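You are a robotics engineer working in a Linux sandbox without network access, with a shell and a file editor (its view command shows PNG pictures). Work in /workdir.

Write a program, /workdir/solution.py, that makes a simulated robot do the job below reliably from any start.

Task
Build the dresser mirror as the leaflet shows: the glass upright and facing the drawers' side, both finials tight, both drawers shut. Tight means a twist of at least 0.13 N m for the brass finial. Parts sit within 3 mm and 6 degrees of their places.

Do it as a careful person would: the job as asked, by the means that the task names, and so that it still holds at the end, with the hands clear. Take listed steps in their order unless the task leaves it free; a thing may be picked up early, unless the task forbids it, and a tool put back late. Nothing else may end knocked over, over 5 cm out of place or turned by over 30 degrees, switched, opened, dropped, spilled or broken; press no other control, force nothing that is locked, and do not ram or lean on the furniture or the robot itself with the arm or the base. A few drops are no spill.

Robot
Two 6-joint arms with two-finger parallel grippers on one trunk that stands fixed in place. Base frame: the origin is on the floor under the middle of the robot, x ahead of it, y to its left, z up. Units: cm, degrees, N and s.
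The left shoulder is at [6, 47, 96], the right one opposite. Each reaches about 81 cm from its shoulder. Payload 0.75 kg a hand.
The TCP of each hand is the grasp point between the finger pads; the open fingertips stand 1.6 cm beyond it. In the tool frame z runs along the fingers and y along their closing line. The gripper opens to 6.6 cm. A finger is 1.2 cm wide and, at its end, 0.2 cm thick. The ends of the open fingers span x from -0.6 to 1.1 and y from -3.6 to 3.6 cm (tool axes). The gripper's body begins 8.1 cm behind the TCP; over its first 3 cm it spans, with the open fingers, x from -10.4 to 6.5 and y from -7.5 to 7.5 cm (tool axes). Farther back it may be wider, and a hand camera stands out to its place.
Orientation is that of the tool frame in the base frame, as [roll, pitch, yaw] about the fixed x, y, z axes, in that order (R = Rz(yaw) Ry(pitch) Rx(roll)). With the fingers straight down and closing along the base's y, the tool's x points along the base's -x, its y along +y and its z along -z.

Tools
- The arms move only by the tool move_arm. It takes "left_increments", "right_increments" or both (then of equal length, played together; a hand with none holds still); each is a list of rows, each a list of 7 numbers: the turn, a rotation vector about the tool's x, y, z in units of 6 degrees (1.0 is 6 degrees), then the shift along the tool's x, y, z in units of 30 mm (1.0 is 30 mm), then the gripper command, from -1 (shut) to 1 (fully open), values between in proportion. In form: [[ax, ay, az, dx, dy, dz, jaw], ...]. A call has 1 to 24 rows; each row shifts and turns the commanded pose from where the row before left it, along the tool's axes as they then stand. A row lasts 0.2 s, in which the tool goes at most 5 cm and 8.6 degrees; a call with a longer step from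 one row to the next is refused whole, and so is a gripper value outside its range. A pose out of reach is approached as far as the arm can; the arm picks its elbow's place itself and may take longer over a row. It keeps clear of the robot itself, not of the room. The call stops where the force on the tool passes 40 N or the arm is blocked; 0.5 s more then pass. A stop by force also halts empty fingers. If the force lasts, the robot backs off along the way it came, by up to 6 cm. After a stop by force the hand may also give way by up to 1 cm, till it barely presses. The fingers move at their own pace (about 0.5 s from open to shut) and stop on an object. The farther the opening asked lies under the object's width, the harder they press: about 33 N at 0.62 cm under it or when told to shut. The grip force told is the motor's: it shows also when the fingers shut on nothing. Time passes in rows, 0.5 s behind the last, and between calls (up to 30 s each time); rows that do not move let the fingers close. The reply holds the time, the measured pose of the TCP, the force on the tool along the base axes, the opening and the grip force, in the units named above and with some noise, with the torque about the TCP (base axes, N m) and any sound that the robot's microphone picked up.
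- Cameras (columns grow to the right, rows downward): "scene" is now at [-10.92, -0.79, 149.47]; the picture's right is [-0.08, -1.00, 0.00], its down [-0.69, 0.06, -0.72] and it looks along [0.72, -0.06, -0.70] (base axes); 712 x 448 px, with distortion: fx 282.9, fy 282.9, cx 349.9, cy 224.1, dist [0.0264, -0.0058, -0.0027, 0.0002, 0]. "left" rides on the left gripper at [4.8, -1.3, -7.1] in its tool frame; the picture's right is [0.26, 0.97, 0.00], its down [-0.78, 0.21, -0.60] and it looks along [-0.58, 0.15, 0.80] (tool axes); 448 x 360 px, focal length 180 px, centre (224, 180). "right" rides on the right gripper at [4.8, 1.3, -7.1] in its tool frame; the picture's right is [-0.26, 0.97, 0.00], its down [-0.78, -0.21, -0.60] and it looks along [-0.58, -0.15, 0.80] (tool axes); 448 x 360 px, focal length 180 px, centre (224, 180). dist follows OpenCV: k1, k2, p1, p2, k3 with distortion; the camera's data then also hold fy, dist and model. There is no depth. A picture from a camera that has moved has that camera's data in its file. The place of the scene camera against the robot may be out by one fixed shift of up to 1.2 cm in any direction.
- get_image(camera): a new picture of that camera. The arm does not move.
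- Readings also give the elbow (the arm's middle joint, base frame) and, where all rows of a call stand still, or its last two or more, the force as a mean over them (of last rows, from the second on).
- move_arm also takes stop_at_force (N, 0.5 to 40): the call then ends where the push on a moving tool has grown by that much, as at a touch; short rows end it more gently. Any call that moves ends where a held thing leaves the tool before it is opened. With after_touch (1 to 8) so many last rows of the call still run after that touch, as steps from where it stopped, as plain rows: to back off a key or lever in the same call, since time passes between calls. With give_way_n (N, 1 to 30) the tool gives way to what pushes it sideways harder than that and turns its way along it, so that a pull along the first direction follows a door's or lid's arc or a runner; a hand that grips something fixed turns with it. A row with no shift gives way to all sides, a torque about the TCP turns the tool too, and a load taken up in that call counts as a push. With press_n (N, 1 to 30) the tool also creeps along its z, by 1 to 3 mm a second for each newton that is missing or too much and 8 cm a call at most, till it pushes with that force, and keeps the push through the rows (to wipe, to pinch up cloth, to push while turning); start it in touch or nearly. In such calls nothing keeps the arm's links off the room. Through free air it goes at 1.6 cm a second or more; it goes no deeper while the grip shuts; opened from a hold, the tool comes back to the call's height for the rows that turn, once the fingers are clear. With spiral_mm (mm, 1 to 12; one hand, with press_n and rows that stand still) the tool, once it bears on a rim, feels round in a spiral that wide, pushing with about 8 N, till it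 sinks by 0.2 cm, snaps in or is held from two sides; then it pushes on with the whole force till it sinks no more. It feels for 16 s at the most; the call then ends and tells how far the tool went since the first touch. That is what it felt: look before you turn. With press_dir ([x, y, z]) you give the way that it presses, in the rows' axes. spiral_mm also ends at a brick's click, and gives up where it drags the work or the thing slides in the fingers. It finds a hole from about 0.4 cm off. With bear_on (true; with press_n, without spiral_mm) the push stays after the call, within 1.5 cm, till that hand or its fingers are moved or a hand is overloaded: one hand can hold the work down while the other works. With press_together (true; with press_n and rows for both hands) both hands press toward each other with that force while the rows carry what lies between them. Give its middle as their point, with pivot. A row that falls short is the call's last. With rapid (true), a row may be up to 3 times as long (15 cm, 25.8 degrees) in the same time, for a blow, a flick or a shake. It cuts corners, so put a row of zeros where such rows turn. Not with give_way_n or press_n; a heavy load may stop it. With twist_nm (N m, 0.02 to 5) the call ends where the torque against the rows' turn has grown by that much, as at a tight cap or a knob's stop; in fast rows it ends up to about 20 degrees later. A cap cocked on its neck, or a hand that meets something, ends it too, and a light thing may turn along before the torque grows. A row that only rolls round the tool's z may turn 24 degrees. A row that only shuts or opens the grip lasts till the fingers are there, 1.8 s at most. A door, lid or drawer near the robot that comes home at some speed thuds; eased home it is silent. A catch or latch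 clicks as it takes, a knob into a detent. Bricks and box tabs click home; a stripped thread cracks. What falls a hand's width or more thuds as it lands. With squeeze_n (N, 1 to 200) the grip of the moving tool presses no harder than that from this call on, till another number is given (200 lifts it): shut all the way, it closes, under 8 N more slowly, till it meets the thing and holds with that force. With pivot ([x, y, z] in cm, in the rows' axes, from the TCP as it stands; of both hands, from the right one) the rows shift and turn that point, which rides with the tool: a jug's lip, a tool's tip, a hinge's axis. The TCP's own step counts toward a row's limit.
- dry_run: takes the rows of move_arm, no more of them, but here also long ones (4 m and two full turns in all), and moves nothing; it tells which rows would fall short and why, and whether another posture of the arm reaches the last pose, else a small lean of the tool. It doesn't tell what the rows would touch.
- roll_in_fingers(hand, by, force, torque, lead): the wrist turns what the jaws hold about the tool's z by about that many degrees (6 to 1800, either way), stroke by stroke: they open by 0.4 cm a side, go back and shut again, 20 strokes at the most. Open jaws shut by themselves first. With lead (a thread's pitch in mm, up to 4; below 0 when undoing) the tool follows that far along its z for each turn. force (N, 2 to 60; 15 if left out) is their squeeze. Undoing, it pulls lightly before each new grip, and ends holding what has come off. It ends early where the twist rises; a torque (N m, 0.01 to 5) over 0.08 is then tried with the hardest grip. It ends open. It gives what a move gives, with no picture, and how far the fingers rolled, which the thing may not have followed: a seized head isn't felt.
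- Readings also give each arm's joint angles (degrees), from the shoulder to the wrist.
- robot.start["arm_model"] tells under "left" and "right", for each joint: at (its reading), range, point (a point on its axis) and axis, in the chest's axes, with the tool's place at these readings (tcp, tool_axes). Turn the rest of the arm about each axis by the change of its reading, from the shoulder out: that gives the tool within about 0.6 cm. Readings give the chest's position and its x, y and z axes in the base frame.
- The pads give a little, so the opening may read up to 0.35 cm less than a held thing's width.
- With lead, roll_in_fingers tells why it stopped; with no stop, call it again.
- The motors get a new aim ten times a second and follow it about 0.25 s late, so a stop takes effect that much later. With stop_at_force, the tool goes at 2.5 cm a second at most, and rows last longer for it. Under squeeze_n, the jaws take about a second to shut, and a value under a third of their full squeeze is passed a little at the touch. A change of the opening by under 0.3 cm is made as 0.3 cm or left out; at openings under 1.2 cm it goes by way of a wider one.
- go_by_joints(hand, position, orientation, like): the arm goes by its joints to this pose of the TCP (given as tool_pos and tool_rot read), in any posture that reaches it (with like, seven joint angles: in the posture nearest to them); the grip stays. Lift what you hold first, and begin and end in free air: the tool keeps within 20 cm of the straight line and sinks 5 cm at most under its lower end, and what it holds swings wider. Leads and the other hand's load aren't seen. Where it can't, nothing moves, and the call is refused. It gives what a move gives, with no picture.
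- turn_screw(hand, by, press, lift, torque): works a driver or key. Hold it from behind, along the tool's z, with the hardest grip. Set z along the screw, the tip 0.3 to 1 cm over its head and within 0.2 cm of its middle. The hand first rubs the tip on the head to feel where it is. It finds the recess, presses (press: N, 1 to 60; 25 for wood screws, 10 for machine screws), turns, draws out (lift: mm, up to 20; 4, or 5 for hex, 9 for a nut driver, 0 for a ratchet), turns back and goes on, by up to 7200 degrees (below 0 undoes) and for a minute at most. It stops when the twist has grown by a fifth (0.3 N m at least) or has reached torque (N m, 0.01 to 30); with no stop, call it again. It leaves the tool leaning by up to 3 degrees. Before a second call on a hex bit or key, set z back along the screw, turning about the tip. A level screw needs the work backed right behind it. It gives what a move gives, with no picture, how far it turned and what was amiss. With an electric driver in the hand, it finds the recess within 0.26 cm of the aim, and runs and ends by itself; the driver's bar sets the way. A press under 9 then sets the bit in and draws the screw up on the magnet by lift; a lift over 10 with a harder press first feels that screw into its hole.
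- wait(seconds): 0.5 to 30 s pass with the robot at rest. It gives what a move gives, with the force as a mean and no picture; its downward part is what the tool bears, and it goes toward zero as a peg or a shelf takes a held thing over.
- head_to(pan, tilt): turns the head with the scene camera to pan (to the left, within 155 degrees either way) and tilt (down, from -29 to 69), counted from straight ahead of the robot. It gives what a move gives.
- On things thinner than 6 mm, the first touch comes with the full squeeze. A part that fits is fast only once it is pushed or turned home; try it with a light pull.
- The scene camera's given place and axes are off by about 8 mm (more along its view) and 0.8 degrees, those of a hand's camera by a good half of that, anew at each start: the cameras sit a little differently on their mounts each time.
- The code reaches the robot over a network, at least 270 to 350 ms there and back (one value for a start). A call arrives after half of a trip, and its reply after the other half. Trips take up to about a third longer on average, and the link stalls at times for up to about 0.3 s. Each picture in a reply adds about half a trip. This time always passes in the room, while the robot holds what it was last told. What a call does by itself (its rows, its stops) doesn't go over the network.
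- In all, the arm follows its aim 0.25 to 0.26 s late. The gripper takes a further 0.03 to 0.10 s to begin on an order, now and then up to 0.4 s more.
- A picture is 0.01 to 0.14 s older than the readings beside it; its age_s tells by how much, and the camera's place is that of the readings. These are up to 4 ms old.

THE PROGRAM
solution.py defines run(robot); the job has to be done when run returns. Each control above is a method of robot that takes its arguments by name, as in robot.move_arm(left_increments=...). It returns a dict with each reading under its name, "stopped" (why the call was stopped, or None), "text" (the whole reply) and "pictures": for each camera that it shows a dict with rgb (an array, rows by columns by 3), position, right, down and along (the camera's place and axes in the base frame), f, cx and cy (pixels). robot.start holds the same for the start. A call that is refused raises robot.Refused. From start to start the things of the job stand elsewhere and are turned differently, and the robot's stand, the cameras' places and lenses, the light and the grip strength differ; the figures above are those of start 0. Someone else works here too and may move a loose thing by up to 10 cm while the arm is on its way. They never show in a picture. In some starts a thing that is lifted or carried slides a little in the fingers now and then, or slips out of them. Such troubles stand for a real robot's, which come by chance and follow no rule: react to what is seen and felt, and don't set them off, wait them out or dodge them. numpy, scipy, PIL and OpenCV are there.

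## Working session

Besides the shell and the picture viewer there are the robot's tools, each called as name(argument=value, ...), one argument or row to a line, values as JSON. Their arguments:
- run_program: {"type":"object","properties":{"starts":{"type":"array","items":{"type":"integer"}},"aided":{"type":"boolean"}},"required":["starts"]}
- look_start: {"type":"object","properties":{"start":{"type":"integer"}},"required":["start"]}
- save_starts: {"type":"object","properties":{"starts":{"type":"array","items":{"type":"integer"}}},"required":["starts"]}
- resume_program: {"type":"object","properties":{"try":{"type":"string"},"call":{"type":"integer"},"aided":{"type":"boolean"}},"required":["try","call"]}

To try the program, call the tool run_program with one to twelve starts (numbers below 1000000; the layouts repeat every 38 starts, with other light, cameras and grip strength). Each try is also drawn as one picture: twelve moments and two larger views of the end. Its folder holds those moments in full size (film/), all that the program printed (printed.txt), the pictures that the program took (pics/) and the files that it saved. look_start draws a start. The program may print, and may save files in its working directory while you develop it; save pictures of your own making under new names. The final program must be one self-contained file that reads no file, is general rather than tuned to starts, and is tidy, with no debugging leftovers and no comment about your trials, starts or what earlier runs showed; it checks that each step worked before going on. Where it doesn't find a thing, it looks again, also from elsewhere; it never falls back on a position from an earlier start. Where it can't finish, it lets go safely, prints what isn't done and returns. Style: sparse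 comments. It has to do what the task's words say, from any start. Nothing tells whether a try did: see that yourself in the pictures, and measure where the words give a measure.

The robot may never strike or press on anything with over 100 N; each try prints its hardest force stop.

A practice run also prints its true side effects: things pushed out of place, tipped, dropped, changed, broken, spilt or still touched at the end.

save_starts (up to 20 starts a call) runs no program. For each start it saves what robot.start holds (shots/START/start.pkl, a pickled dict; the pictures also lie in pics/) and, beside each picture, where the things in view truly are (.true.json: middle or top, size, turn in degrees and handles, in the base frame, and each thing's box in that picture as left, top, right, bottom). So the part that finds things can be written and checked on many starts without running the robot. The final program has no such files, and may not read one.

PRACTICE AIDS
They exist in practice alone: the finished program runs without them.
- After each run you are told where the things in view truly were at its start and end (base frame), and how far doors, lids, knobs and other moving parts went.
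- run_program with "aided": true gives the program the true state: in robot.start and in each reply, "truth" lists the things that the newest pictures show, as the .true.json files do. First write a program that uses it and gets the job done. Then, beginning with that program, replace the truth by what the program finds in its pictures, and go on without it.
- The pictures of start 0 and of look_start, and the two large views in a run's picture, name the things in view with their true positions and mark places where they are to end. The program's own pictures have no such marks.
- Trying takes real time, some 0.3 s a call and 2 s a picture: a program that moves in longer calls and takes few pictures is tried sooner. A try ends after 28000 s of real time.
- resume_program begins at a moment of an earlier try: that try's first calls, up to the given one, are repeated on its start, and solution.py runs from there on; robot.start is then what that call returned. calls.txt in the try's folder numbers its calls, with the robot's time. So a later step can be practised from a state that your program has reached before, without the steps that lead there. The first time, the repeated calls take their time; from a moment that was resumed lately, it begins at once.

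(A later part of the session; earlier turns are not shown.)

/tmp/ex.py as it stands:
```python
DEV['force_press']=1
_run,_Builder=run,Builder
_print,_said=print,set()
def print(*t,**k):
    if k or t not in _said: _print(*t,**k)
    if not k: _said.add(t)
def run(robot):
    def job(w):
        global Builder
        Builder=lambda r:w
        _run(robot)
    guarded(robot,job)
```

run_program(
  starts=[0,4,5,15,17,21,25,26,31,35],
  aided=true,
)

```text
start 0: the program ran to its end; ended at 1280 s after 543 calls; force stops 0; side effects: none; picture: runs/030_start0/film.png
truly, at the start (base frame, cm): mirror plinth middle [55.0, 8.6, 77.8], turned 160.0 degrees; mirror upright middle [42.4, 29.5, 76.8], turned -64.0 degrees; trinket drawer middle [60.7, 24.9, 76.7], turned -80.0 degrees; mirror upright middle [48.4, 29.5, 76.8], turned -64.0 degrees; trinket drawer middle [48.7, -16.1, 76.7], turned 92.0 degrees; framed mirror middle [64.7, -19.8, 82.0], turned -90.0 degrees; crest rail middle [59.3, -26.6, 76.7], turned 91.0 degrees; brass finial middle [39.4, 9.2, 76.1], turned 47.0 degrees; brass finial middle [46.8, -8.9, 76.1], turned -115.0 degrees; mirror project board middle [53.1, 5.1, 75.2], turned -90.0 degrees
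truly, at the end (base frame, cm): mirror plinth middle [42.0, 0.2, 77.8], turned -88.0 degrees; mirror upright middle [42.9, 8.9, 89.2], turned -91.0 degrees; trinket drawer middle [40.1, -3.4, 78.1], turned -88.0 degrees; mirror upright middle [43.4, -8.6, 89.1], turned 90.0 degrees; trinket drawer middle [39.9, 3.5, 78.1], turned -88.0 degrees; framed mirror middle [43.1, 0.1, 89.4], turned -88.0 degrees; crest rail middle [43.2, 0.1, 99.0], turned 93.0 degrees; brass finial middle [42.9, 8.9, 100.2], turned 86.0 degrees; brass finial middle [43.4, -8.6, 100.2], turned -107.0 degrees
The dresser mirror is built.

start 4: the program ran to its end; ended at 1202 s after 499 calls; force stops 0; side effects: none; picture: runs/030_start4/film.png
truly, at the start (base frame, cm): mirror plinth middle [52.1, -0.2, 77.8], turned -92.0 degrees; mirror upright middle [37.4, 24.7, 76.8], turned -54.0 degrees; trinket drawer middle [58.1, 24.8, 76.7], turned 105.0 degrees; mirror upright middle [43.4, 24.5, 76.8], turned -54.0 degrees; trinket drawer middle [35.4, 1.5, 76.7], turned -90.0 degrees; framed mirror middle [57.9, -25.4, 82.0], turned -92.0 degrees; crest rail middle [40.3, -22.7, 76.7], turned -172.0 degrees; brass finial middle [31.4, -30.6, 76.1], turned -2.0 degrees; brass finial middle [42.6, -10.2, 76.1], turned 88.0 degrees; mirror project board middle [47.1, -0.1, 75.2], turned -92.0 degrees
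truly, at the end (base frame, cm): mirror plinth middle [40.0, 0.5, 77.8], turned -93.0 degrees; mirror upright middle [41.6, 9.2, 89.2], turned -95.0 degrees; trinket drawer middle [38.2, 4.0, 78.1], turned -93.0 degrees; mirror upright middle [40.8, -8.4, 89.1], turned 86.0 degrees; trinket drawer middle [37.9, -3.0, 78.1], turned -93.0 degrees; framed mirror middle [41.2, 0.4, 89.4], turned -92.0 degrees; crest rail middle [41.1, 0.5, 99.0], turned 87.0 degrees; brass finial middle [40.8, -8.3, 100.2], turned -108.0 degrees; brass finial middle [41.6, 9.1, 100.2], turned 157.0 degrees
The dresser mirror is built.

start 5: the program ran to its end; ended at 1199 s after 521 calls; force stops 0; side effects: none; picture: runs/030_start5/film.png
truly, at the start (base frame, cm): mirror plinth middle [57.0, 10.0, 77.8], turned -90.0 degrees; mirror upright middle [41.5, 34.4, 76.8], turned -54.0 degrees; trinket drawer middle [62.0, 32.5, 76.7], turned 31.0 degrees; mirror upright middle [47.5, 34.4, 76.8], turned -54.0 degrees; trinket drawer middle [40.1, -5.2, 76.7], turned 74.0 degrees; framed mirror middle [63.5, -15.0, 82.0], turned -90.0 degrees; crest rail middle [57.2, -16.8, 76.7], turned 106.0 degrees; brass finial middle [37.0, 11.7, 76.1], turned 9.0 degrees; brass finial middle [37.3, -15.5, 76.1], turned -28.0 degrees; mirror project board middle [52.0, 10.0, 75.2], turned -90.0 degrees
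truly, at the end (base frame, cm): mirror plinth middle [40.6, -0.5, 77.8], turned -90.0 degrees; mirror upright middle [41.9, 8.3, 89.1], turned -92.0 degrees; trinket drawer middle [38.7, -4.0, 78.1], turned -90.0 degrees; mirror upright middle [41.8, -9.2, 89.2], turned 87.0 degrees; trinket drawer middle [38.7, 3.0, 78.1], turned -90.0 degrees; framed mirror middle [41.9, -0.4, 89.4], turned -90.0 degrees; crest rail middle [41.9, -0.5, 99.0], turned 90.0 degrees; brass finial middle [41.9, 8.3, 100.2], turned 29.0 degrees; brass finial middle [41.8, -9.2, 100.2], turned -87.0 degrees
The dresser mirror is built.

start 15: the program ran to its end; ended at 2928 s after 982 calls; force stops 0; side effects: none; picture: runs/030_start15/film.png
truly, at the start (base frame, cm): mirror plinth middle [59.5, 3.2, 77.8], turned 6.0 degrees; mirror upright middle [46.4, 24.7, 76.8], turned -80.0 degrees; trinket drawer middle [64.4, 22.8, 76.7], turned -117.0 degrees; mirror upright middle [52.4, 24.7, 76.8], turned -80.0 degrees; trinket drawer middle [42.4, -23.2, 76.7], turned -28.0 degrees; framed mirror middle [68.8, -24.6, 82.0], turned -90.0 degrees; crest rail middle [55.7, -20.2, 76.7], turned 123.0 degrees; brass finial middle [42.6, 4.4, 76.1], turned 166.0 degrees; brass finial middle [42.6, -32.8, 76.1], turned 14.0 degrees; mirror project board middle [57.1, 0.3, 75.2], turned -90.0 degrees
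truly, at the end (base frame, cm): mirror plinth middle [55.3, -4.3, 77.8], turned -125.0 degrees; mirror upright middle [62.0, 2.5, 89.3], turned -125.0 degrees; trinket drawer middle [66.8, 19.5, 76.7], turned -97.0 degrees; mirror upright middle [51.0, -12.6, 89.2], turned 145.0 degrees; trinket drawer middle [42.4, -23.2, 76.7], turned -28.0 degrees; framed mirror middle [56.3, -5.0, 87.8], turned -126.0 degrees; crest rail middle [68.2, -4.1, 97.1], turned 128.0 degrees; brass finial middle [60.0, 33.9, 76.1], turned -19.0 degrees; brass finial middle [52.1, -6.9, 82.1], turned 119.0 degrees
Trying again: the upright has shifted in the fingers.
Trying again: the left arm lacks reach or room.
Trying again: the mirror does not go into its place.
Trying again: the right arm was stopped in row 5 (right hand): the held thing left the tool.
Trying again: the rail does not go into its place.
Trying again: the right arm lacks reach or room.
Trying again: no grasp brings the rail to its place.
Trying again: the rail is not in sight.
Not done: rail, drawer, drawer, finial, finial

start 17: the program ran to its end; ended at 1304 s after 524 calls; force stops 0; side effects: none; picture: runs/030_start17/film.png
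truly, at the start (base frame, cm): mirror plinth middle [57.0, 15.0, 77.8], turned -90.0 degrees; mirror upright middle [41.5, 39.4, 76.8], turned -51.0 degrees; trinket drawer middle [58.8, 41.3, 76.7], turned 9.0 degrees; mirror upright middle [47.5, 39.4, 76.8], turned -51.0 degrees; trinket drawer middle [45.2, -7.7, 76.7], turned -119.0 degrees; framed mirror middle [63.5, -10.0, 82.0], turned -90.0 degrees; crest rail middle [58.3, -16.4, 76.7], turned 82.0 degrees; brass finial middle [37.5, 16.4, 76.1], turned -36.0 degrees; brass finial middle [40.1, -17.5, 76.1], turned -175.0 degrees; mirror project board middle [52.0, 15.0, 75.2], turned -90.0 degrees
truly, at the end (base frame, cm): mirror plinth middle [39.9, -0.3, 77.8], turned -94.0 degrees; mirror upright middle [41.7, 8.4, 89.1], turned -96.0 degrees; trinket drawer middle [37.7, -3.7, 78.1], turned -94.0 degrees; mirror upright middle [40.4, -9.1, 89.1], turned 83.0 degrees; trinket drawer middle [38.2, 3.3, 78.1], turned -94.0 degrees; framed mirror middle [41.1, -0.3, 89.4], turned -94.0 degrees; crest rail middle [41.2, -0.3, 99.0], turned 86.0 degrees; brass finial middle [41.7, 8.4, 100.2], turned 50.0 degrees; brass finial middle [40.4, -9.1, 100.2], turned -109.0 degrees
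The dresser mirror is built.

start 21: the program ran to its end; ended at 1228 s after 510 calls; force stops 0; side effects: none; picture: runs/030_start21/film.png
truly, at the start (base frame, cm): mirror plinth middle [52.0, -5.0, 77.8], turned -90.0 degrees; mirror upright middle [36.5, 19.4, 76.8], turned -57.0 degrees; trinket drawer middle [53.2, 19.7, 76.7], turned 94.0 degrees; mirror upright middle [42.5, 19.4, 76.8], turned -57.0 degrees; trinket drawer middle [32.5, -1.7, 76.7], turned 85.0 degrees; framed mirror middle [58.5, -30.0, 82.0], turned -90.0 degrees; crest rail middle [48.7, -27.6, 76.7], turned -54.0 degrees; brass finial middle [34.4, -32.1, 76.1], turned 123.0 degrees; brass finial middle [31.6, -17.0, 76.1], turned 84.0 degrees; mirror project board middle [47.0, -5.0, 75.2], turned -90.0 degrees
truly, at the end (base frame, cm): mirror plinth middle [39.9, -2.4, 77.8], turned -94.0 degrees; mirror upright middle [41.7, 6.3, 89.1], turned -97.0 degrees; trinket drawer middle [38.2, 1.2, 78.1], turned -94.0 degrees; mirror upright middle [40.5, -11.2, 89.1], turned 85.0 degrees; trinket drawer middle [37.7, -5.7, 78.1], turned -94.0 degrees; framed mirror middle [41.1, -2.4, 89.4], turned -94.0 degrees; crest rail middle [41.0, -2.4, 99.0], turned -94.0 degrees; brass finial middle [40.5, -11.2, 100.2], turned -130.0 degrees; brass finial middle [41.7, 6.3, 100.2], turned -150.0 degrees
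The dresser mirror is built.

start 25: the program ran to its end; ended at 2665 s after 768 calls; force stops 0; side effects: none; picture: runs/030_start25/film.png
truly, at the start (base frame, cm): mirror plinth middle [50.9, 7.1, 77.8], turned 7.0 degrees; mirror upright middle [37.2, 39.1, 76.8], turned -75.0 degrees; trinket drawer middle [55.2, 40.7, 76.7], turned -92.0 degrees; mirror upright middle [43.2, 39.2, 76.8], turned -75.0 degrees; trinket drawer middle [39.7, -4.9, 76.7], turned 83.0 degrees; framed mirror middle [60.1, -10.0, 82.0], turned -89.0 degrees; crest rail middle [33.6, 13.7, 76.7], turned 99.0 degrees; brass finial middle [34.5, -15.1, 76.1], turned 76.0 degrees; mirror project board middle [48.2, 14.8, 75.2], turned -89.0 degrees
truly, at the end (base frame, cm): mirror plinth middle [40.4, 0.7, 77.8], turned -90.0 degrees; mirror upright middle [41.6, 9.5, 89.2], turned -91.0 degrees; trinket drawer middle [55.2, 40.6, 76.7], turned -92.0 degrees; mirror upright middle [41.6, -8.1, 89.1], turned 88.0 degrees; trinket drawer middle [46.6, -38.8, 75.8], turned -104.0 degrees; framed mirror middle [41.6, 0.8, 89.4], turned -90.0 degrees; crest rail middle [41.4, 0.6, 99.0], turned -90.0 degrees; brass finial middle [41.6, -8.1, 100.2], turned -128.0 degrees; brass finial middle [68.5, -10.4, 75.2], turned -170.0 degrees
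Trying again: the finial is not where it was.
Trying again: no grasp brings the finial to its place.
Not done: drawer, drawer, finial

start 26: the program ran to its end; ended at 1316 s after 552 calls; force stops 0; side effects: none; picture: runs/030_start26/film.png
truly, at the start (base frame, cm): mirror plinth middle [56.5, 14.8, 77.8], turned 88.0 degrees; mirror upright middle [42.0, 31.5, 76.8], turned -53.0 degrees; trinket drawer middle [63.9, 30.9, 76.7], turned -90.0 degrees; mirror upright middle [48.0, 31.4, 76.8], turned -53.0 degrees; trinket drawer middle [39.6, -13.7, 76.7], turned 87.0 degrees; framed mirror middle [63.6, -18.1, 82.0], turned -90.0 degrees; crest rail middle [54.6, -18.1, 76.7], turned -90.0 degrees; brass finial middle [43.1, -4.6, 76.1], turned -128.0 degrees; brass finial middle [36.7, -2.4, 76.1], turned -59.0 degrees; mirror project board middle [52.3, 6.9, 75.2], turned -90.0 degrees
truly, at the end (base frame, cm): mirror plinth middle [40.8, 0.4, 77.8], turned -90.0 degrees; mirror upright middle [42.0, -8.4, 89.1], turned 88.0 degrees; trinket drawer middle [38.8, 3.9, 78.1], turned -90.0 degrees; mirror upright middle [42.0, 9.2, 89.1], turned -93.0 degrees; trinket drawer middle [38.9, -3.1, 78.1], turned -90.0 degrees; framed mirror middle [42.0, 0.4, 89.4], turned -89.0 degrees; crest rail middle [42.0, 0.5, 99.0], turned -89.0 degrees; brass finial middle [42.0, 9.2, 100.2], turned -149.0 degrees; brass finial middle [42.0, -8.4, 100.2], turned -151.0 degrees
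Trying again: the right arm was stopped in row 5 (right hand): the held thing left the tool.
The dresser mirror is built.

start 31: the program ran to its end; ended at 3001 s after 961 calls; force stops 0; side effects: none; picture: runs/030_start31/film.png
truly, at the start (base frame, cm): mirror plinth middle [50.2, 22.0, 77.8], turned -92.0 degrees; mirror upright middle [36.0, 40.2, 76.8], turned -46.0 degrees; trinket drawer middle [66.3, 15.9, 76.3], turned 129.0 degrees; mirror upright middle [42.0, 40.0, 76.8], turned -46.0 degrees; trinket drawer middle [36.4, 4.1, 76.7], turned 90.0 degrees; framed mirror middle [56.5, -9.8, 82.0], turned -92.0 degrees; crest rail middle [39.8, -4.8, 76.7], turned 8.0 degrees; brass finial middle [33.9, -16.6, 76.1], turned 113.0 degrees; brass finial middle [51.0, 0.8, 76.1], turned 3.0 degrees; mirror project board middle [45.8, 15.5, 75.2], turned -92.0 degrees
truly, at the end (base frame, cm): mirror plinth middle [39.4, 2.3, 77.8], turned -90.0 degrees; mirror upright middle [40.6, -6.5, 89.1], turned 88.0 degrees; trinket drawer middle [66.3, 15.9, 76.3], turned 129.0 degrees; mirror upright middle [40.7, 11.0, 89.1], turned -93.0 degrees; trinket drawer middle [37.4, -1.2, 78.1], turned -90.0 degrees; framed mirror middle [40.6, 2.3, 89.4], turned -90.0 degrees; crest rail middle [40.5, 2.2, 99.0], turned 90.0 degrees; brass finial middle [40.6, -6.5, 100.2], turned -106.0 degrees; brass finial middle [40.7, 11.0, 100.2], turned 79.0 degrees
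Trying again: the drawer is not where it was.
Trying again: the drawer is not in sight.
Trying again: no grasp brings the drawer to its place.
Not done: drawer

start 35: the program ran to its end; ended at 1254 s after 516 calls; force stops 0; side effects: none; picture: runs/030_start35/film.png
truly, at the start (base frame, cm): mirror plinth middle [47.0, -5.0, 77.8], turned -90.0 degrees; mirror upright middle [31.5, 19.5, 76.8], turned -46.0 degrees; trinket drawer middle [48.8, 13.8, 76.7], turned -94.0 degrees; mirror upright middle [37.5, 19.5, 76.8], turned -46.0 degrees; trinket drawer middle [29.8, -1.5, 76.7], turned -16.0 degrees; framed mirror middle [53.5, -30.0, 82.0], turned -90.0 degrees; crest rail middle [49.5, -38.0, 76.7], turned -93.0 degrees; brass finial middle [39.4, -21.0, 76.1], turned -138.0 degrees; brass finial middle [27.4, -12.7, 76.1], turned -52.0 degrees; mirror project board middle [42.0, -5.0, 75.2], turned -90.0 degrees
truly, at the end (base frame, cm): mirror plinth middle [40.0, -2.4, 77.8], turned -88.0 degrees; mirror upright middle [41.5, -11.1, 89.1], turned 91.0 degrees; trinket drawer middle [37.9, 1.0, 78.1], turned -88.0 degrees; mirror upright middle [40.9, 6.4, 89.2], turned -90.0 degrees; trinket drawer middle [38.2, -5.9, 78.1], turned -88.0 degrees; framed mirror middle [41.2, -2.3, 89.4], turned -88.0 degrees; crest rail middle [41.1, -2.3, 99.0], turned -88.0 degrees; brass finial middle [40.9, 6.4, 100.2], turned 170.0 degrees; brass finial middle [41.5, -11.1, 100.2], turned -100.0 degrees
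Trying again: the drawer is not where it was.
The dresser mirror is built.
```

```bash
cd /workdir; ls; ls dev dev/src; wc -l dev/src/*; cat dev/mk.sh dev/res.sh dev/lg; cat dev/ex10.py
```

```text
__pycache__
dev
pics
runs
shots
solution.py
start0
dev:
avg.py
base0.py
cal.py
ed.py
ex1.py
ex10.py
ex11.py
ex12.py
ex13.py
ex2.py
ex3.py
ex4.py
ex5.py
ex6.py
ex7.py
ex8.py
ex9.py
fitdev.py
fpar.json
hooks.py
kin.py
lg
lib.py
mk.sh
mont.py
mounts.npy
off.py
par.json
par.py
res.sh
sheet.py
src
t3.py
t6.py
tries.py
trk.py
zoom.py
zp.py

dev/src:
a_geometry.py
b_solids.py
c_parts.py
d_robot.py
e_vision.py
f_belief.py
g_arm.py
h_space.py
i_world.py
j_find.py
k_grasp.py
m_skills.py
n_plinth.py
p_build.py
   129 dev/src/a_geometry.py
   100 dev/src/b_solids.py
    83 dev/src/c_parts.py
    74 dev/src/d_robot.py
   132 dev/src/e_vision.py
   205 dev/src/f_belief.py
   167 dev/src/g_arm.py
   142 dev/src/h_space.py
   173 dev/src/i_world.py
   198 dev/src/j_find.py
   150 dev/src/k_grasp.py
   284 dev/src/m_skills.py
    86 dev/src/n_plinth.py
   460 dev/src/p_build.py
  2383 total
#!/bin/sh
cd /workdir/dev; cat src/*.py hooks.py "$@" > ../solution.py; python3 -m py_compile ../solution.py && echo built; date
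#!/bin/sh
# res.sh run n ex.py : build with that checkpoint embedded
cd /workdir/dev
python3 - "$1" "$2" > /tmp/state.py <<'P'
import sys,base64,zlib
b=open(f'/workdir/runs/{sys.argv[1]}/ck{int(sys.argv[2]):04d}.pkl','rb').read()
print("import base64,zlib\nSTATE=pickle.loads(zlib.decompress(base64.b64decode(%r)))"%base64.b64encode(zlib.compress(b)))
P
cat src/*.py hooks.py /tmp/state.py "$3" > ../solution.py; python3 -m py_compile ../solution.py && echo built; date
#!/bin/sh
# lg run first last [exclude-regex]
awk -F'[][]' -v a=$2 -v b=$3 '$2>=a && $2<=b' /workdir/runs/$1/log.txt | grep -v "${4:- look \|  mv \|CHECKPOINT}" | cut -c1-${5:-200}
_run,_Builder=run,Builder
_print,_said=print,set()
def print(*t,**k):
    if k or t not in _said: _print(*t,**k)
    if not k: _said.add(t)
def run(robot):
    def job(w):
        global Builder
        Builder=lambda r:w
        _run(robot)
    guarded(robot,job)
```

```bash
cd /workdir/dev/src; cat p_build.py
```

```text
# ---------------------------------------------------------------- the job

STUD_TOP = UPRIGHT_LENGTH + STUD
SEATS = {
    "upright": [shift(s * MORTISE_X, MORTISE_Y, PLINTH_TOP) @ turn(Z, (s > 0) * math.pi) for s in (1, -1)],
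    "mirror": [shift(0, MORTISE_Y, PLINTH_TOP + GROOVE_END + 0.26 - PIN_Z)],
    "rail": [shift(0, MORTISE_Y, PLINTH_TOP + UPRIGHT_LENGTH)],
    "finial": [shift(s * MORTISE_X, MORTISE_Y, PLINTH_TOP + UPRIGHT_LENGTH + RAIL_BASE) for s in (1, -1)],
    "drawer": [shift(s * DRAWER_X, PLINTH_FRONT, DRAWER_Z) for s in (1, -1)],
}
# Offsets from the seat along the plinth's axes: where a part is first looked at, lined up, and let go.
APPROACHES = {"upright": [(0, 0, 5), (0, 0, 2.5), (0, 0, 0)],
              "mirror": [(0, -3.2, 8.9), (0, 0, 8.5), (0, 0, 0)],
              "rail": [(0, 0, 4.0), (0, 0, 2.85), (0, 0, 0)],
              "finial": [(0, 0, 2.8), (0, 0, 1.75), (0, 0, 0)],
              "drawer": [(0, -10.5, 1.5), (0, -9.35, 0.09), (0, -3.9, 0.08)]}
# The points of a part that have to meet their counterparts.
MATING = {"upright": [(0, 0, -TENON)], "mirror": [(s * 8.0, 0, PIN_Z) for s in BOTH], "finial": [(0, 0, 0)],
          "rail": [(s * MORTISE_X, 0, 0) for s in BOTH], "drawer": [(0, DRAWER_LENGTH, 1.5)]}


# entry: how far from its seat a part first meets the others; beyond: how far the hand aims past the seat
Fitting = collections.namedtuple("Fitting", "direction tolerance entry beyond seated")
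FITS = {"upright": Fitting(-Z, 0.13, TENON, 0.8, 0.25), "mirror": Fitting(-Z, 0.12, 7.78, 0.2, 0.6),
        "rail": Fitting(-Z, 0.09, STUD, 0.3, 0.25), "finial": Fitting(-Z, 0.07, STUD - RAIL_BASE, 0.0, 1.0),
        "drawer": Fitting(Y, 0.12, DRAWER_LENGTH, 0, 0.2)}
# Distance and slope from which the other hand watches.
VIEWS = {"upright": (15, 30), "mirror": (19, 35), "rail": (19, 30), "finial": (13, 15), "drawer": (15, 45)}
STROKE, TIGHT, FRAME_DOWN, FINIAL_DOWN = 320 * DEG, 0.17, 0.18, 0.35
ORDER, MOST_STEPS = ("upright", "mirror", "rail", "finial", "drawer"), 20


def ways_to(part, plinth, seats):
    return np.array([plinth @ shifts(APPROACHES[part.kind]) @ T for seat in seats for T in alike(part, seat)])


class Builder(Handler):
    def place_plinth(self):
        for _ in range(10):
            goal = work_spot(self)
            if awkwardness(self, plinth_state(self)) < awkwardness(self, goal) + 1.2 + 0.4 * self.plinth.attempts:
                return
            way, hit, stretches = plan_slide(self, goal)
            say('slide', plinth_state(self), goal, [p.kind for p in hit], [(a.name, g, len(p)) for a, g, p in stretches])
            final = self.board.pose() @ ground_poses(goal)
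            poses, halves = plinth_hull(self, way)
            keep_off = [(poses[:, 0], np.tile(halves + 1, (len(way), 1))), moved(final, boxes([-15, 15, -22, 13, 0, 5]))]
            hit += [p for p in self.parts if p.kind in SMALL and p.known and p not in hit
                    and clearance(p.hull(), moved(final, boxes([-13.5, 13.5, -19, 12, 0, 5]))) < 0.5]
            for part in hit:
                self.bring(part, ways_to(part, final, SEATS[part.kind]), keep_off)
            if not hit:
                self.slide(*stretches[0])
        raise Trouble("the plinth does not come within reach")

    def slide(self, arm, g, poses):
        """Drags the plinth by the wall of a mortise."""
        plinth = self.plinth
        self.take(arm, plinth, g)
        plinth.attempts += 1
        start = arm.pose()
        path = inverse(arm.side, shift(z=-0.1) @ poses @ inv(poses[0]) @ start)
        if np.isnan(path).any():
            raise Trouble("the plinth cannot be dragged that far")
        for piece in np.array_split(path, math.ceil(len(path) / 9)):
            arm.follow(arm.paced(np.vstack([arm.angles(), piece]), 1.0, 4.0))
            self.unsettle(plinth, 1)
            self.look(arm)
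        # The plinth trails the hand, so the hand goes on by what is missing.
        missing = np.clip(gap(plinth.pose(), poses[-1]), -spread6((1, 1, 0), (0, 0, 5)), spread6((1, 1, 0), (0, 0, 5)))
        beyond = inverse(arm.side, nudged(plinth.pose(), missing) @ inv(plinth.pose()) @ forward(arm.side, path[-1]))
        if np.isfinite(beyond).all():
            arm.follow(arm.paced([path[-1], beyond], 0.5, 2))
        self.come_to_rest(plinth)
        self.let_go(arm, arm.grasp.opening, 3.0)
        self.look(arm)
        self.look()

    def seat_of(self, part):
        """Where the part belongs, given how the uprights really stand."""
        P = self.plinth.pose()
        T = P @ part.seat
        if part.kind in ("upright", "drawer"):
            return T
        top = (0, 0, UPRIGHT_LENGTH if part.kind == "mirror" else STUD_TOP)
        planned, real = np.moveaxis([(apply(P @ u.seat, top), apply(u.pose(), top)) for u in self.of_kind("upright")], 1, 0)
        if part.kind == "finial":
            return shift(*(real - planned)[np.linalg.norm(planned - T[:3, 3], axis=1).argmin()] * (1, 1, 0)) @ T
        skewed = wrap(heading(real[1] - real[0]) - heading(planned[1] - planned[0]))
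        return nudged(T, np.array([*(real - planned).mean(0)[:2], 0, 0, 0, skewed]))

    def misfit(self, part):
        """How far each mating point is from its place, along the plinth's axes."""
        points = MATING[part.kind]
        return (apply(part.pose(), points) - apply(self.seat_of(part), points)) @ self.plinth.pose()[:3, :3]

    def tool_at(self, arm, offset, tilt=np.zeros(3)):
        """The hand's pose for the held part at an offset from its seat, tilted about its first mating point."""
        R, seat = self.plinth.pose()[:3, :3], self.seat_of(arm.held)
        pivot = shift(*apply(seat, MATING[arm.held.kind][0]))
        return pose(rot(R @ tilt), R @ offset + pivot[:3, 3]) @ inv(pivot) @ seat @ inv(arm.held.mean)

    def look_twice(self, arm):
        self.look(arm)
        self.look(self.other(arm))
        if self.plinth.doubted:
            raise Trouble("the plinth is not where it was")

    def watch_joint(self, arm, gazes):
        """Brings the other hand's camera to bear on the held part's mating points, from a new direction."""
        part, helper = arm.held, self.other(arm)
        lined_up = shift(*self.plinth.pose()[:3, :3] @ APPROACHES[part.kind][1]) @ self.seat_of(part)
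        points = apply(lined_up, MATING[part.kind])
        # The holding hand's own camera tells least across its closing line.
        blind = heading(arm.pose()[:3, 1]) + math.pi / 2
        self.watch(helper, [*points, *(points - Z)], *VIEWS[part.kind], [(blind, 4)] + [(g, 2) for g in gazes[-1:]])
        gazes.append(heading(points.mean(0) - helper.camera.pose()[:3, 3]))
        say('  gaze off blind', round(abs(wrap(2 * (gazes[-1] - blind))) / 2 / DEG))
        self.look(helper)

    def present(self, part):
        """Brings a part to the start of its way in; returns the arm."""
        taken = [p.seat[0, 3] for p in self.of_kind(part.kind) if p.fitted and p is not part]
        seats = [T for T in SEATS[part.kind] if all(abs(T[0, 3] - x) > 1 for x in taken)]
        if part.kind == "upright" and part.attempts < 3:
            seats = seats[-1:]
        arm, k = self.bring(part, ways_to(part, self.plinth.pose(), seats))
        part.seat = [T for seat in seats for T in alike(part, seat)][k]
        self.go_to_pose(arm, self.tool_at(arm, APPROACHES[part.kind][0]))
        if not self.sits_well(arm):
            raise Trouble(f"the {part.kind} has shifted in the fingers")
        return arm

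    def line_up(self, arm, offset, tilt, tolerance):
        """Brings the held part to an offset from its seat, until both cameras agree that it is there."""
        part = arm.held
        direction = self.plinth.pose()[:3, :3] @ FITS[part.kind].direction
        for attempt in range(7):
            self.approach(arm, self.tool_at(arm, offset, tilt), direction, gain=2 / (attempt + 2.5))
            if not attempt:
                self.look_twice(arm)
            say('  lined', np.round(self.misfit(part) - offset, 2).tolist())
            if np.linalg.norm((self.misfit(part) - offset) / tolerance, axis=1).max() < 0.8 + 0.1 * attempt:
                return

    def advance(self, arm, tools, cm, keep_lead=False):
        """Moves the held part where it may touch, and looks where it has got to."""
        for start, end in zip(tools, tools[1:]):
            arm.follow(arm.line(end, cm, 1.5, start), keep_lead and start is tools[0])
            say('  felt', np.round(self.misfit(arm.held), 2).tolist())
        self.unsettle(self.plinth, 0.2)
        self.unsettle(arm.held, 0.5)
        self.look(self.other(arm))
        self.look(arm)
        say('  misfit', np.round(self.misfit(arm.held), 2).tolist())

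    def corner_first(self, arm, attempt):
        """Offsets and tilts by which one corner of a tenon or drawer dips into its opening and slides to the corner."""
        fit, lined_up = FITS[arm.held.kind], np.array(APPROACHES[arm.held.kind][1])
        inward, ahead = fit.direction, -lined_up @ fit.direction - fit.entry
        outward = (arm.pose()[:3, 3] - SHOULDER * (1, arm.side, 1)) @ self.plinth.pose()[:3, :3]
        corners = np.array(list(itertools.product(BOTH, BOTH))) @ np.eye(3)[inward == 0]
        ways = [[(lined_up + along * corner + (ahead + depth) * inward, np.cross(corner, inward) * degrees * DEG)
                 for along, depth, degrees in ((-0.25, -ahead, 5), (-0.25, 0.25, 5), (0.3, 0.5, 5), (0.15, 0.9, 0))]
                for corner in corners[np.argsort(-corners @ outward)]]
        ways = [way for way in ways if all(self.has_room(arm, self.tool_at(arm, *stop)) for stop in way)]
        return ways[attempt // 2 % len(ways)] if ways else None

    def enter(self, arm):
        """Starts the held part into its place; returns the offset that it has reached."""
        part, fit, gazes = arm.held, FITS[arm.held.kind], []
        lined_up, direction = np.array(APPROACHES[part.kind][1]), fit.direction
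        for attempt, wander in enumerate([(0, 0), (0, 0), (0, 0), (0, 1), (0, -1), (1, 0), (-1, 0)]):
            if attempt:
                arm.follow(arm.line(self.tool_at(arm, lined_up - direction)))
            for fitted in self.parts:
                if fitted.fitted:
                    self.unsettle(fitted, 0.3)
            if attempt < 3 or attempt == 5:
                self.watch_joint(arm, gazes)
            if part.kind == "mirror" and not attempt:
                self.approach(arm, self.tool_at(arm, (0, -2.4, 8.7)), -Z)
                self.look_twice(arm)
            start = lined_up + 1.2 * fit.tolerance * (wander @ np.eye(3)[direction == 0])
            straight = [(start, np.zeros(3)), (start + direction * (0.7 - start @ direction - fit.entry), np.zeros(3))]
            way = part.kind in ("upright", "drawer") and self.corner_first(arm, attempt) or straight
            self.line_up(arm, *way[0], np.where(direction == 0, fit.tolerance, 0.3))
            checkpoint(self, 'lined')
            self.advance(arm, [self.tool_at(arm, *stop) for stop in way], 0.25, keep_lead=True)
            if (-self.misfit(part) @ direction).max() < fit.entry - 0.3:
                return self.misfit(part).mean(0)
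        raise Trouble(f"the {part.kind} does not go into its place")

    def draw_out(self, arm):
        """Takes the held part straight back if it is some way into its place."""
        fit, offset = FITS[arm.held.kind], self.misfit(arm.held).mean(0)
        out = -offset @ fit.direction
        if norm(np.cross(offset, fit.direction)) < 1.5 and out < fit.entry + 1.5:
            back = self.plinth.pose()[:3, :3] @ fit.direction * (out - fit.entry - 1.5)
            arm.follow(arm.line(shift(*back) @ arm.pose(), 0.5))

    def jostled(self, scale=0.3):
        """Allows for a touch of the plinth and of what is fitted to it."""
        self.unsettle(self.plinth, scale)
        for part in self.parts:
            if part.fitted:
                self.unsettle(part, 1)

    def release(self, arm):
        """Lets go of a part that sits in its place, and looks how it stays."""
        part = arm.held
        part.attach(self.plinth)
        part.fitted = True
        self.jostled()
        self.let_go(arm, arm.grasp.opening)
        self.look_twice(arm)
        say('  released', deg6(gap(part.seat, part.mean)))

    def lower_into_place(self, part):
        """Upright, mirror, rail and finial: lines the part up, presses it down and lets go."""
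        arm, fit = self.present(part), FITS[part.kind]
        reached = self.enter(arm)
        for extra in (0, 0.5, 1):
            end = reached * (1, 1, 0) - Z * (fit.beyond + extra)
            self.advance(arm, [self.tool_at(arm, reached), self.tool_at(arm, end)], 0.4)
            reached = self.misfit(part).mean(0)
            if self.misfit(part)[:, 2].max() < fit.seated:
                return self.release(arm)
        raise Trouble(f"the {part.kind} does not go all the way down")

    def wound_up(self, arm, part):
        """The grasp on a finial from above and on the wrist's axis, rolled back for a full stroke."""
        grasp, foot = nth(GRASPS["finial"], 0), pose(None, part.pose()[:3, 3])
        toward, pick = unit(np.cross(Z, SHOULDER * (1, arm.side, 1) - foot[:3, 3])), grasp.pick @ shift(PAD_X)
        leaning = np.array([foot @ turn(toward, lean * DEG) for lean in range(8)])
        q = inverse(arm.side, shift(z=2.2) @ leaning @ pick)
        k = (strain(q * (1, 1, 1, 1, 1, 0)) + 0.4 * np.arange(8)).argmin()
        if np.isnan(q[k]).any():
            raise Trouble("the finial is out of reach from above")
        return grasp._replace(pick=inv(part.pose()) @ leaning[k] @ turn(Z, STROKE / 2 - arm.side * q[k, 5]) @ pick)

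    def stroke(self, arm, part, trying):
        """One turn of the wrist with a finial, or a short slow one to try it; returns whether it withstood the twist."""
        grasp = nth(GRASPS["finial"], 0)
        rolled, firm = arm.screw(*((45 * DEG, 4 * DEG) if trying else (STROKE, 15 * DEG)), TIGHT)
        gripped = abs(arm.opening - grasp.width) < 0.3
        if firm and gripped:
            arm.bear_down(0.9)
            say('  bore', arm.pose()[:3, 3], DEV['reply'][arm.name+'_contact_force'])
        arm.wind_back(-rolled, grasp.opening)
        part.mean = part.mean @ shift(z=-PITCH * gripped * rolled / (2 * math.pi))
        return firm and gripped

    def tighten(self, part):
        """Screws a finial down, stroke by stroke, until it twice withstands the twist, and looks that it sits."""
        arm, grasp, firm, doubts = self.nearest_arm(part.middle()), nth(GRASPS["finial"], 0), 0, 0
        self.reach_for(arm, part, self.wound_up(arm, part), STAND_OFF, 2.2)
        for _ in range(14):
            firm = firm + 1 if self.stroke(arm, part, firm > 0) else 0
            self.jostled(1)
            self.look(arm)
            doubts = doubts + 1 if part.doubted else 0
            say('  finial', np.round(self.misfit(part), 2))
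            if firm >= 2 or doubts >= 2:
                break
            for _ in range(3):
                goal = part.pose() @ self.wound_up(arm, part).pick
                self.approach(arm, goal, -Z, gain=0.6)
                if norm(gap(arm.pose(), goal)[:3] / (0.15, 0.15, 0.3)) < 1:
                    break
        self.let_go(arm, grasp.opening, 3.0)
        self.look_over(arm)
        for push in (1.5, 2.2):
            if self.misfit(self.rail)[:, 2].max() > FRAME_DOWN or DEV.pop('force_press', 0):
                self.look_over(self.press_frame(push))
        if firm < 2 or part.doubted or self.misfit(part)[0, 2] > FINIAL_DOWN:
            raise Trouble("the finial does not screw down")

    def look_over(self, arm):
        """Looks at the whole piece, allowing that the hand may have pulled the frame up by a finial."""
        fitted = [p for p in self.parts if p.fitted]
        self.withdraw(self.other(arm))
        self.watch(arm, [p.middle() for p in fitted + [self.plinth]], 28, 25)
        self.jostled()
        for part in fitted:
            if part.kind != "drawer":
                part.loosen(spread6((0, 0, 0.2), (0, 0.5 * (part is self.rail), 0)))
        self.look(arm)
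        say('  over', ' '.join(p.kind[:3] + str(np.round(self.misfit(p)[:, 2], 2)) for p in fitted))

    def press_frame(self, cm):
        """Pinches the crest and pushes the frame down into its mortises; returns the arm."""
        grasps = GRASPS["rail"]
        arm, g = self.handiest(self.rail, grasps.pick, grasps.opening, grasps.cost + 1 + grasps.tool[:, 2, 2],
                               lowered(self.rail.pose()[None])[0])
        self.reach_for(arm, self.rail, nth(grasps, g), STAND_OFF, 2.2)
        arm.set_jaw(0)
        start = arm.pose()
        arm.follow(np.vstack([arm.line(shift(z=-cm) @ start, 0.3), arm.line(shift(z=-0.5) @ start)]))
        self.let_go(arm, grasps.opening[g])
        return arm

    def handiest(self, part, tools, openings, extra, way):
        """The arm and the number of the tool pose on a fitted part that suit a way best."""
        fixed = self.obstacles(but=[part])
        costs = np.array([grasp_costs(arm, tools, openings, way[None], fixed)[0] for arm in self.arms]) + extra
        if not np.isfinite(costs).any():
            raise Trouble(f"no hand can push on the {part.kind}")
        a, g = np.unravel_index(costs.argmin(), costs.shape)
        say('push', part.kind, a, g, costs.min())
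        return self.arms[a], g

    def put_in(self, part):
        """Slides a drawer in as far as the fingers let it go."""
        arm = self.present(part)
        reached = self.enter(arm)
        self.advance(arm, [self.tool_at(arm, reached), self.tool_at(arm, APPROACHES["drawer"][2])], 0.6)
        if self.misfit(part)[0, 1] < -4.9:
            raise Trouble("the drawer sticks")
        self.release(arm)

    def push_home(self, part):
        """Pushes a drawer until the gap behind its front is seen to be closed."""
        way = self.plinth.pose() @ shifts(np.outer((self.misfit(part)[0, 1] - 2.5, 0), Y)) @ part.seat
        arm, g = self.handiest(part, PUSHES, np.full(len(PUSHES), PUSH_OPENING), 0.2 * np.arange(len(PUSHES)), way)

        def tool(y):
            return self.plinth.pose() @ shift(y=y) @ part.seat @ PUSHES[g]

        self.withdraw(self.other(arm))
        arm.jaw = PUSH_OPENING
        self.go_to_pose(arm, way[0] @ PUSHES[g])
        self.confirm(arm, part)
        for beyond in (0.5, 0.8, 1.2):
            start = tool(self.misfit(part)[0, 1] - 0.8)
            self.approach(arm, start, self.plinth.pose()[:3, 1])
            arm.follow(arm.line(tool(beyond), 0.3, start=start), keep_lead=True)
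            reached = min(gap(tool(0), arm.pose())[:3] @ self.plinth.pose()[:3, 1], 0)
            say('  pushed', deg6(gap(tool(0), arm.pose())))
            arm.follow(arm.line(tool(reached - 3)))
            part.reset(self.plinth, shift(y=reached - 0.1) @ part.seat, spread6((0.1, 0.3, 0.06), 0.7))
            self.unsettle(self.plinth, 1)
            self.look(arm)
            say('  shut', deg6(gap(part.seat, part.mean)))
            if self.misfit(part)[0, 1] > -0.15 and not part.doubted:
                return
        raise Trouble("the drawer does not shut")

    def inspect(self, part):
        """Looks at a fitted part from up to three sides, until a picture bears it out."""
        arm, gazes = self.nearest_arm(part.middle()), []
        self.withdraw(self.other(arm))
        for _ in range(3):
            self.unsettle(part, 1)
            self.watch(arm, part.landmarks(), 20, 35, gazes)
            gazes.append((heading(part.middle() - arm.camera.pose()[:3, 3]), 3))
            support = self.look(arm).support[part]
            say('  inspect', part.kind, support)
            part.doubted = support.amount < 15 or support.share < 0.58
            if not part.doubted:
                return

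    def empty(self, arm):
        part = arm.held
        if part is self.plinth or part and not arm.holds():
            self.come_to_rest(part, 3 * FLAT)
            part.doubted = True
            self.let_go(arm, arm.grasp.opening, 3.0)
        elif part:
            try:
                if part.seat is not None:
                    self.draw_out(arm)
                self.put_away(arm)
            except Trouble:
                if arm.holds():
                    self.set_down(arm)
                self.empty(arm)

    def regain(self, afresh):
        """After trouble: empties the hands and finds what is in doubt."""
        for arm in self.arms:
            self.empty(arm)
        if afresh:
            self.start_afresh()
        if not self.board.known:
            self.find_board()
        for part in self.parts:
            if part.doubted and part.fitted:
                self.inspect(part)
            if part.doubted:
                part.known = part.fitted = part.done = False
        self.survey()

    def start_afresh(self):
        """Drops what is known of the arms' errors and the loose parts, since a wrong belief may be in the way."""
        for arm in self.arms:
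            arm.joints.loosen(0.5)
        self.head.loosen(spread6(0.5, 0.5))
        self.board.known = False
        for part in self.parts:
            part.failures = np.minimum(part.failures, 2)
            if not part.fitted and (part is not self.plinth or not any(p.fitted for p in self.parts)):
                part.known = False

    def check(self):
        """Looks the finished piece over from both sides, and takes back what is not right."""
        for arm in self.arms:
            self.look_over(arm)
        for part in self.parts[1:]:
            off = gap(part.seat, part.mean)
            say('  final', part.kind, deg6(off), part.doubted)
            flawed = {"drawer": off[1] < -0.25, "finial": off[2] > FINIAL_DOWN, "mirror": abs(off[3]) > 5 * DEG}
            part.done = not (part.doubted or flawed.get(part.kind))

    def step(self):
        """Does the next thing on the leaflet."""
        left = [p for p in self.parts[1:] if not p.done]
        part = min(left, key=lambda p: (ORDER.index(p.kind), not p.fitted, p.attempts, p.middle()[0]))
        part.attempts += 1
        for needed in (self.plinth, part):
            if not needed.known:
                raise Trouble(f"the {needed.kind} is not in sight")
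        if not any(p.fitted for p in self.parts):
            self.place_plinth()
        if part.kind == "drawer":
            if not part.fitted:
                self.put_in(part)
            self.push_home(part)
        else:
            if not part.fitted:
                self.lower_into_place(part)
            if part.kind == "finial":
                self.tighten(part)
        part.done = True
        if len(left) == 1:
            self.check()

    def unfinished(self):
        return [p.kind for p in self.parts[1:] if not p.done]


def run(robot):
    builder, setbacks = Builder(robot), (Trouble, robot.Refused, ValueError, np.linalg.LinAlgError)
    in_a_row = 0
    for _ in range(MOST_STEPS):
        try:
            builder.regain(afresh=in_a_row % 3 == 2)
            checkpoint(builder, 'step')
            builder.step()
            in_a_row = 0
        except setbacks as setback:
            in_a_row += 1
            say('TROUBLE', setback if isinstance(setback, Trouble) else traceback.format_exc())
            print(f"Trying again: {setback}.")
        if not builder.unfinished():
            break
    for action, arm in itertools.product((builder.empty, builder.withdraw), builder.arms):
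        with contextlib.suppress(*setbacks):
            action(arm)
    print("Not done: " + ", ".join(builder.unfinished()) if builder.unfinished() else "The dresser mirror is built.")
```

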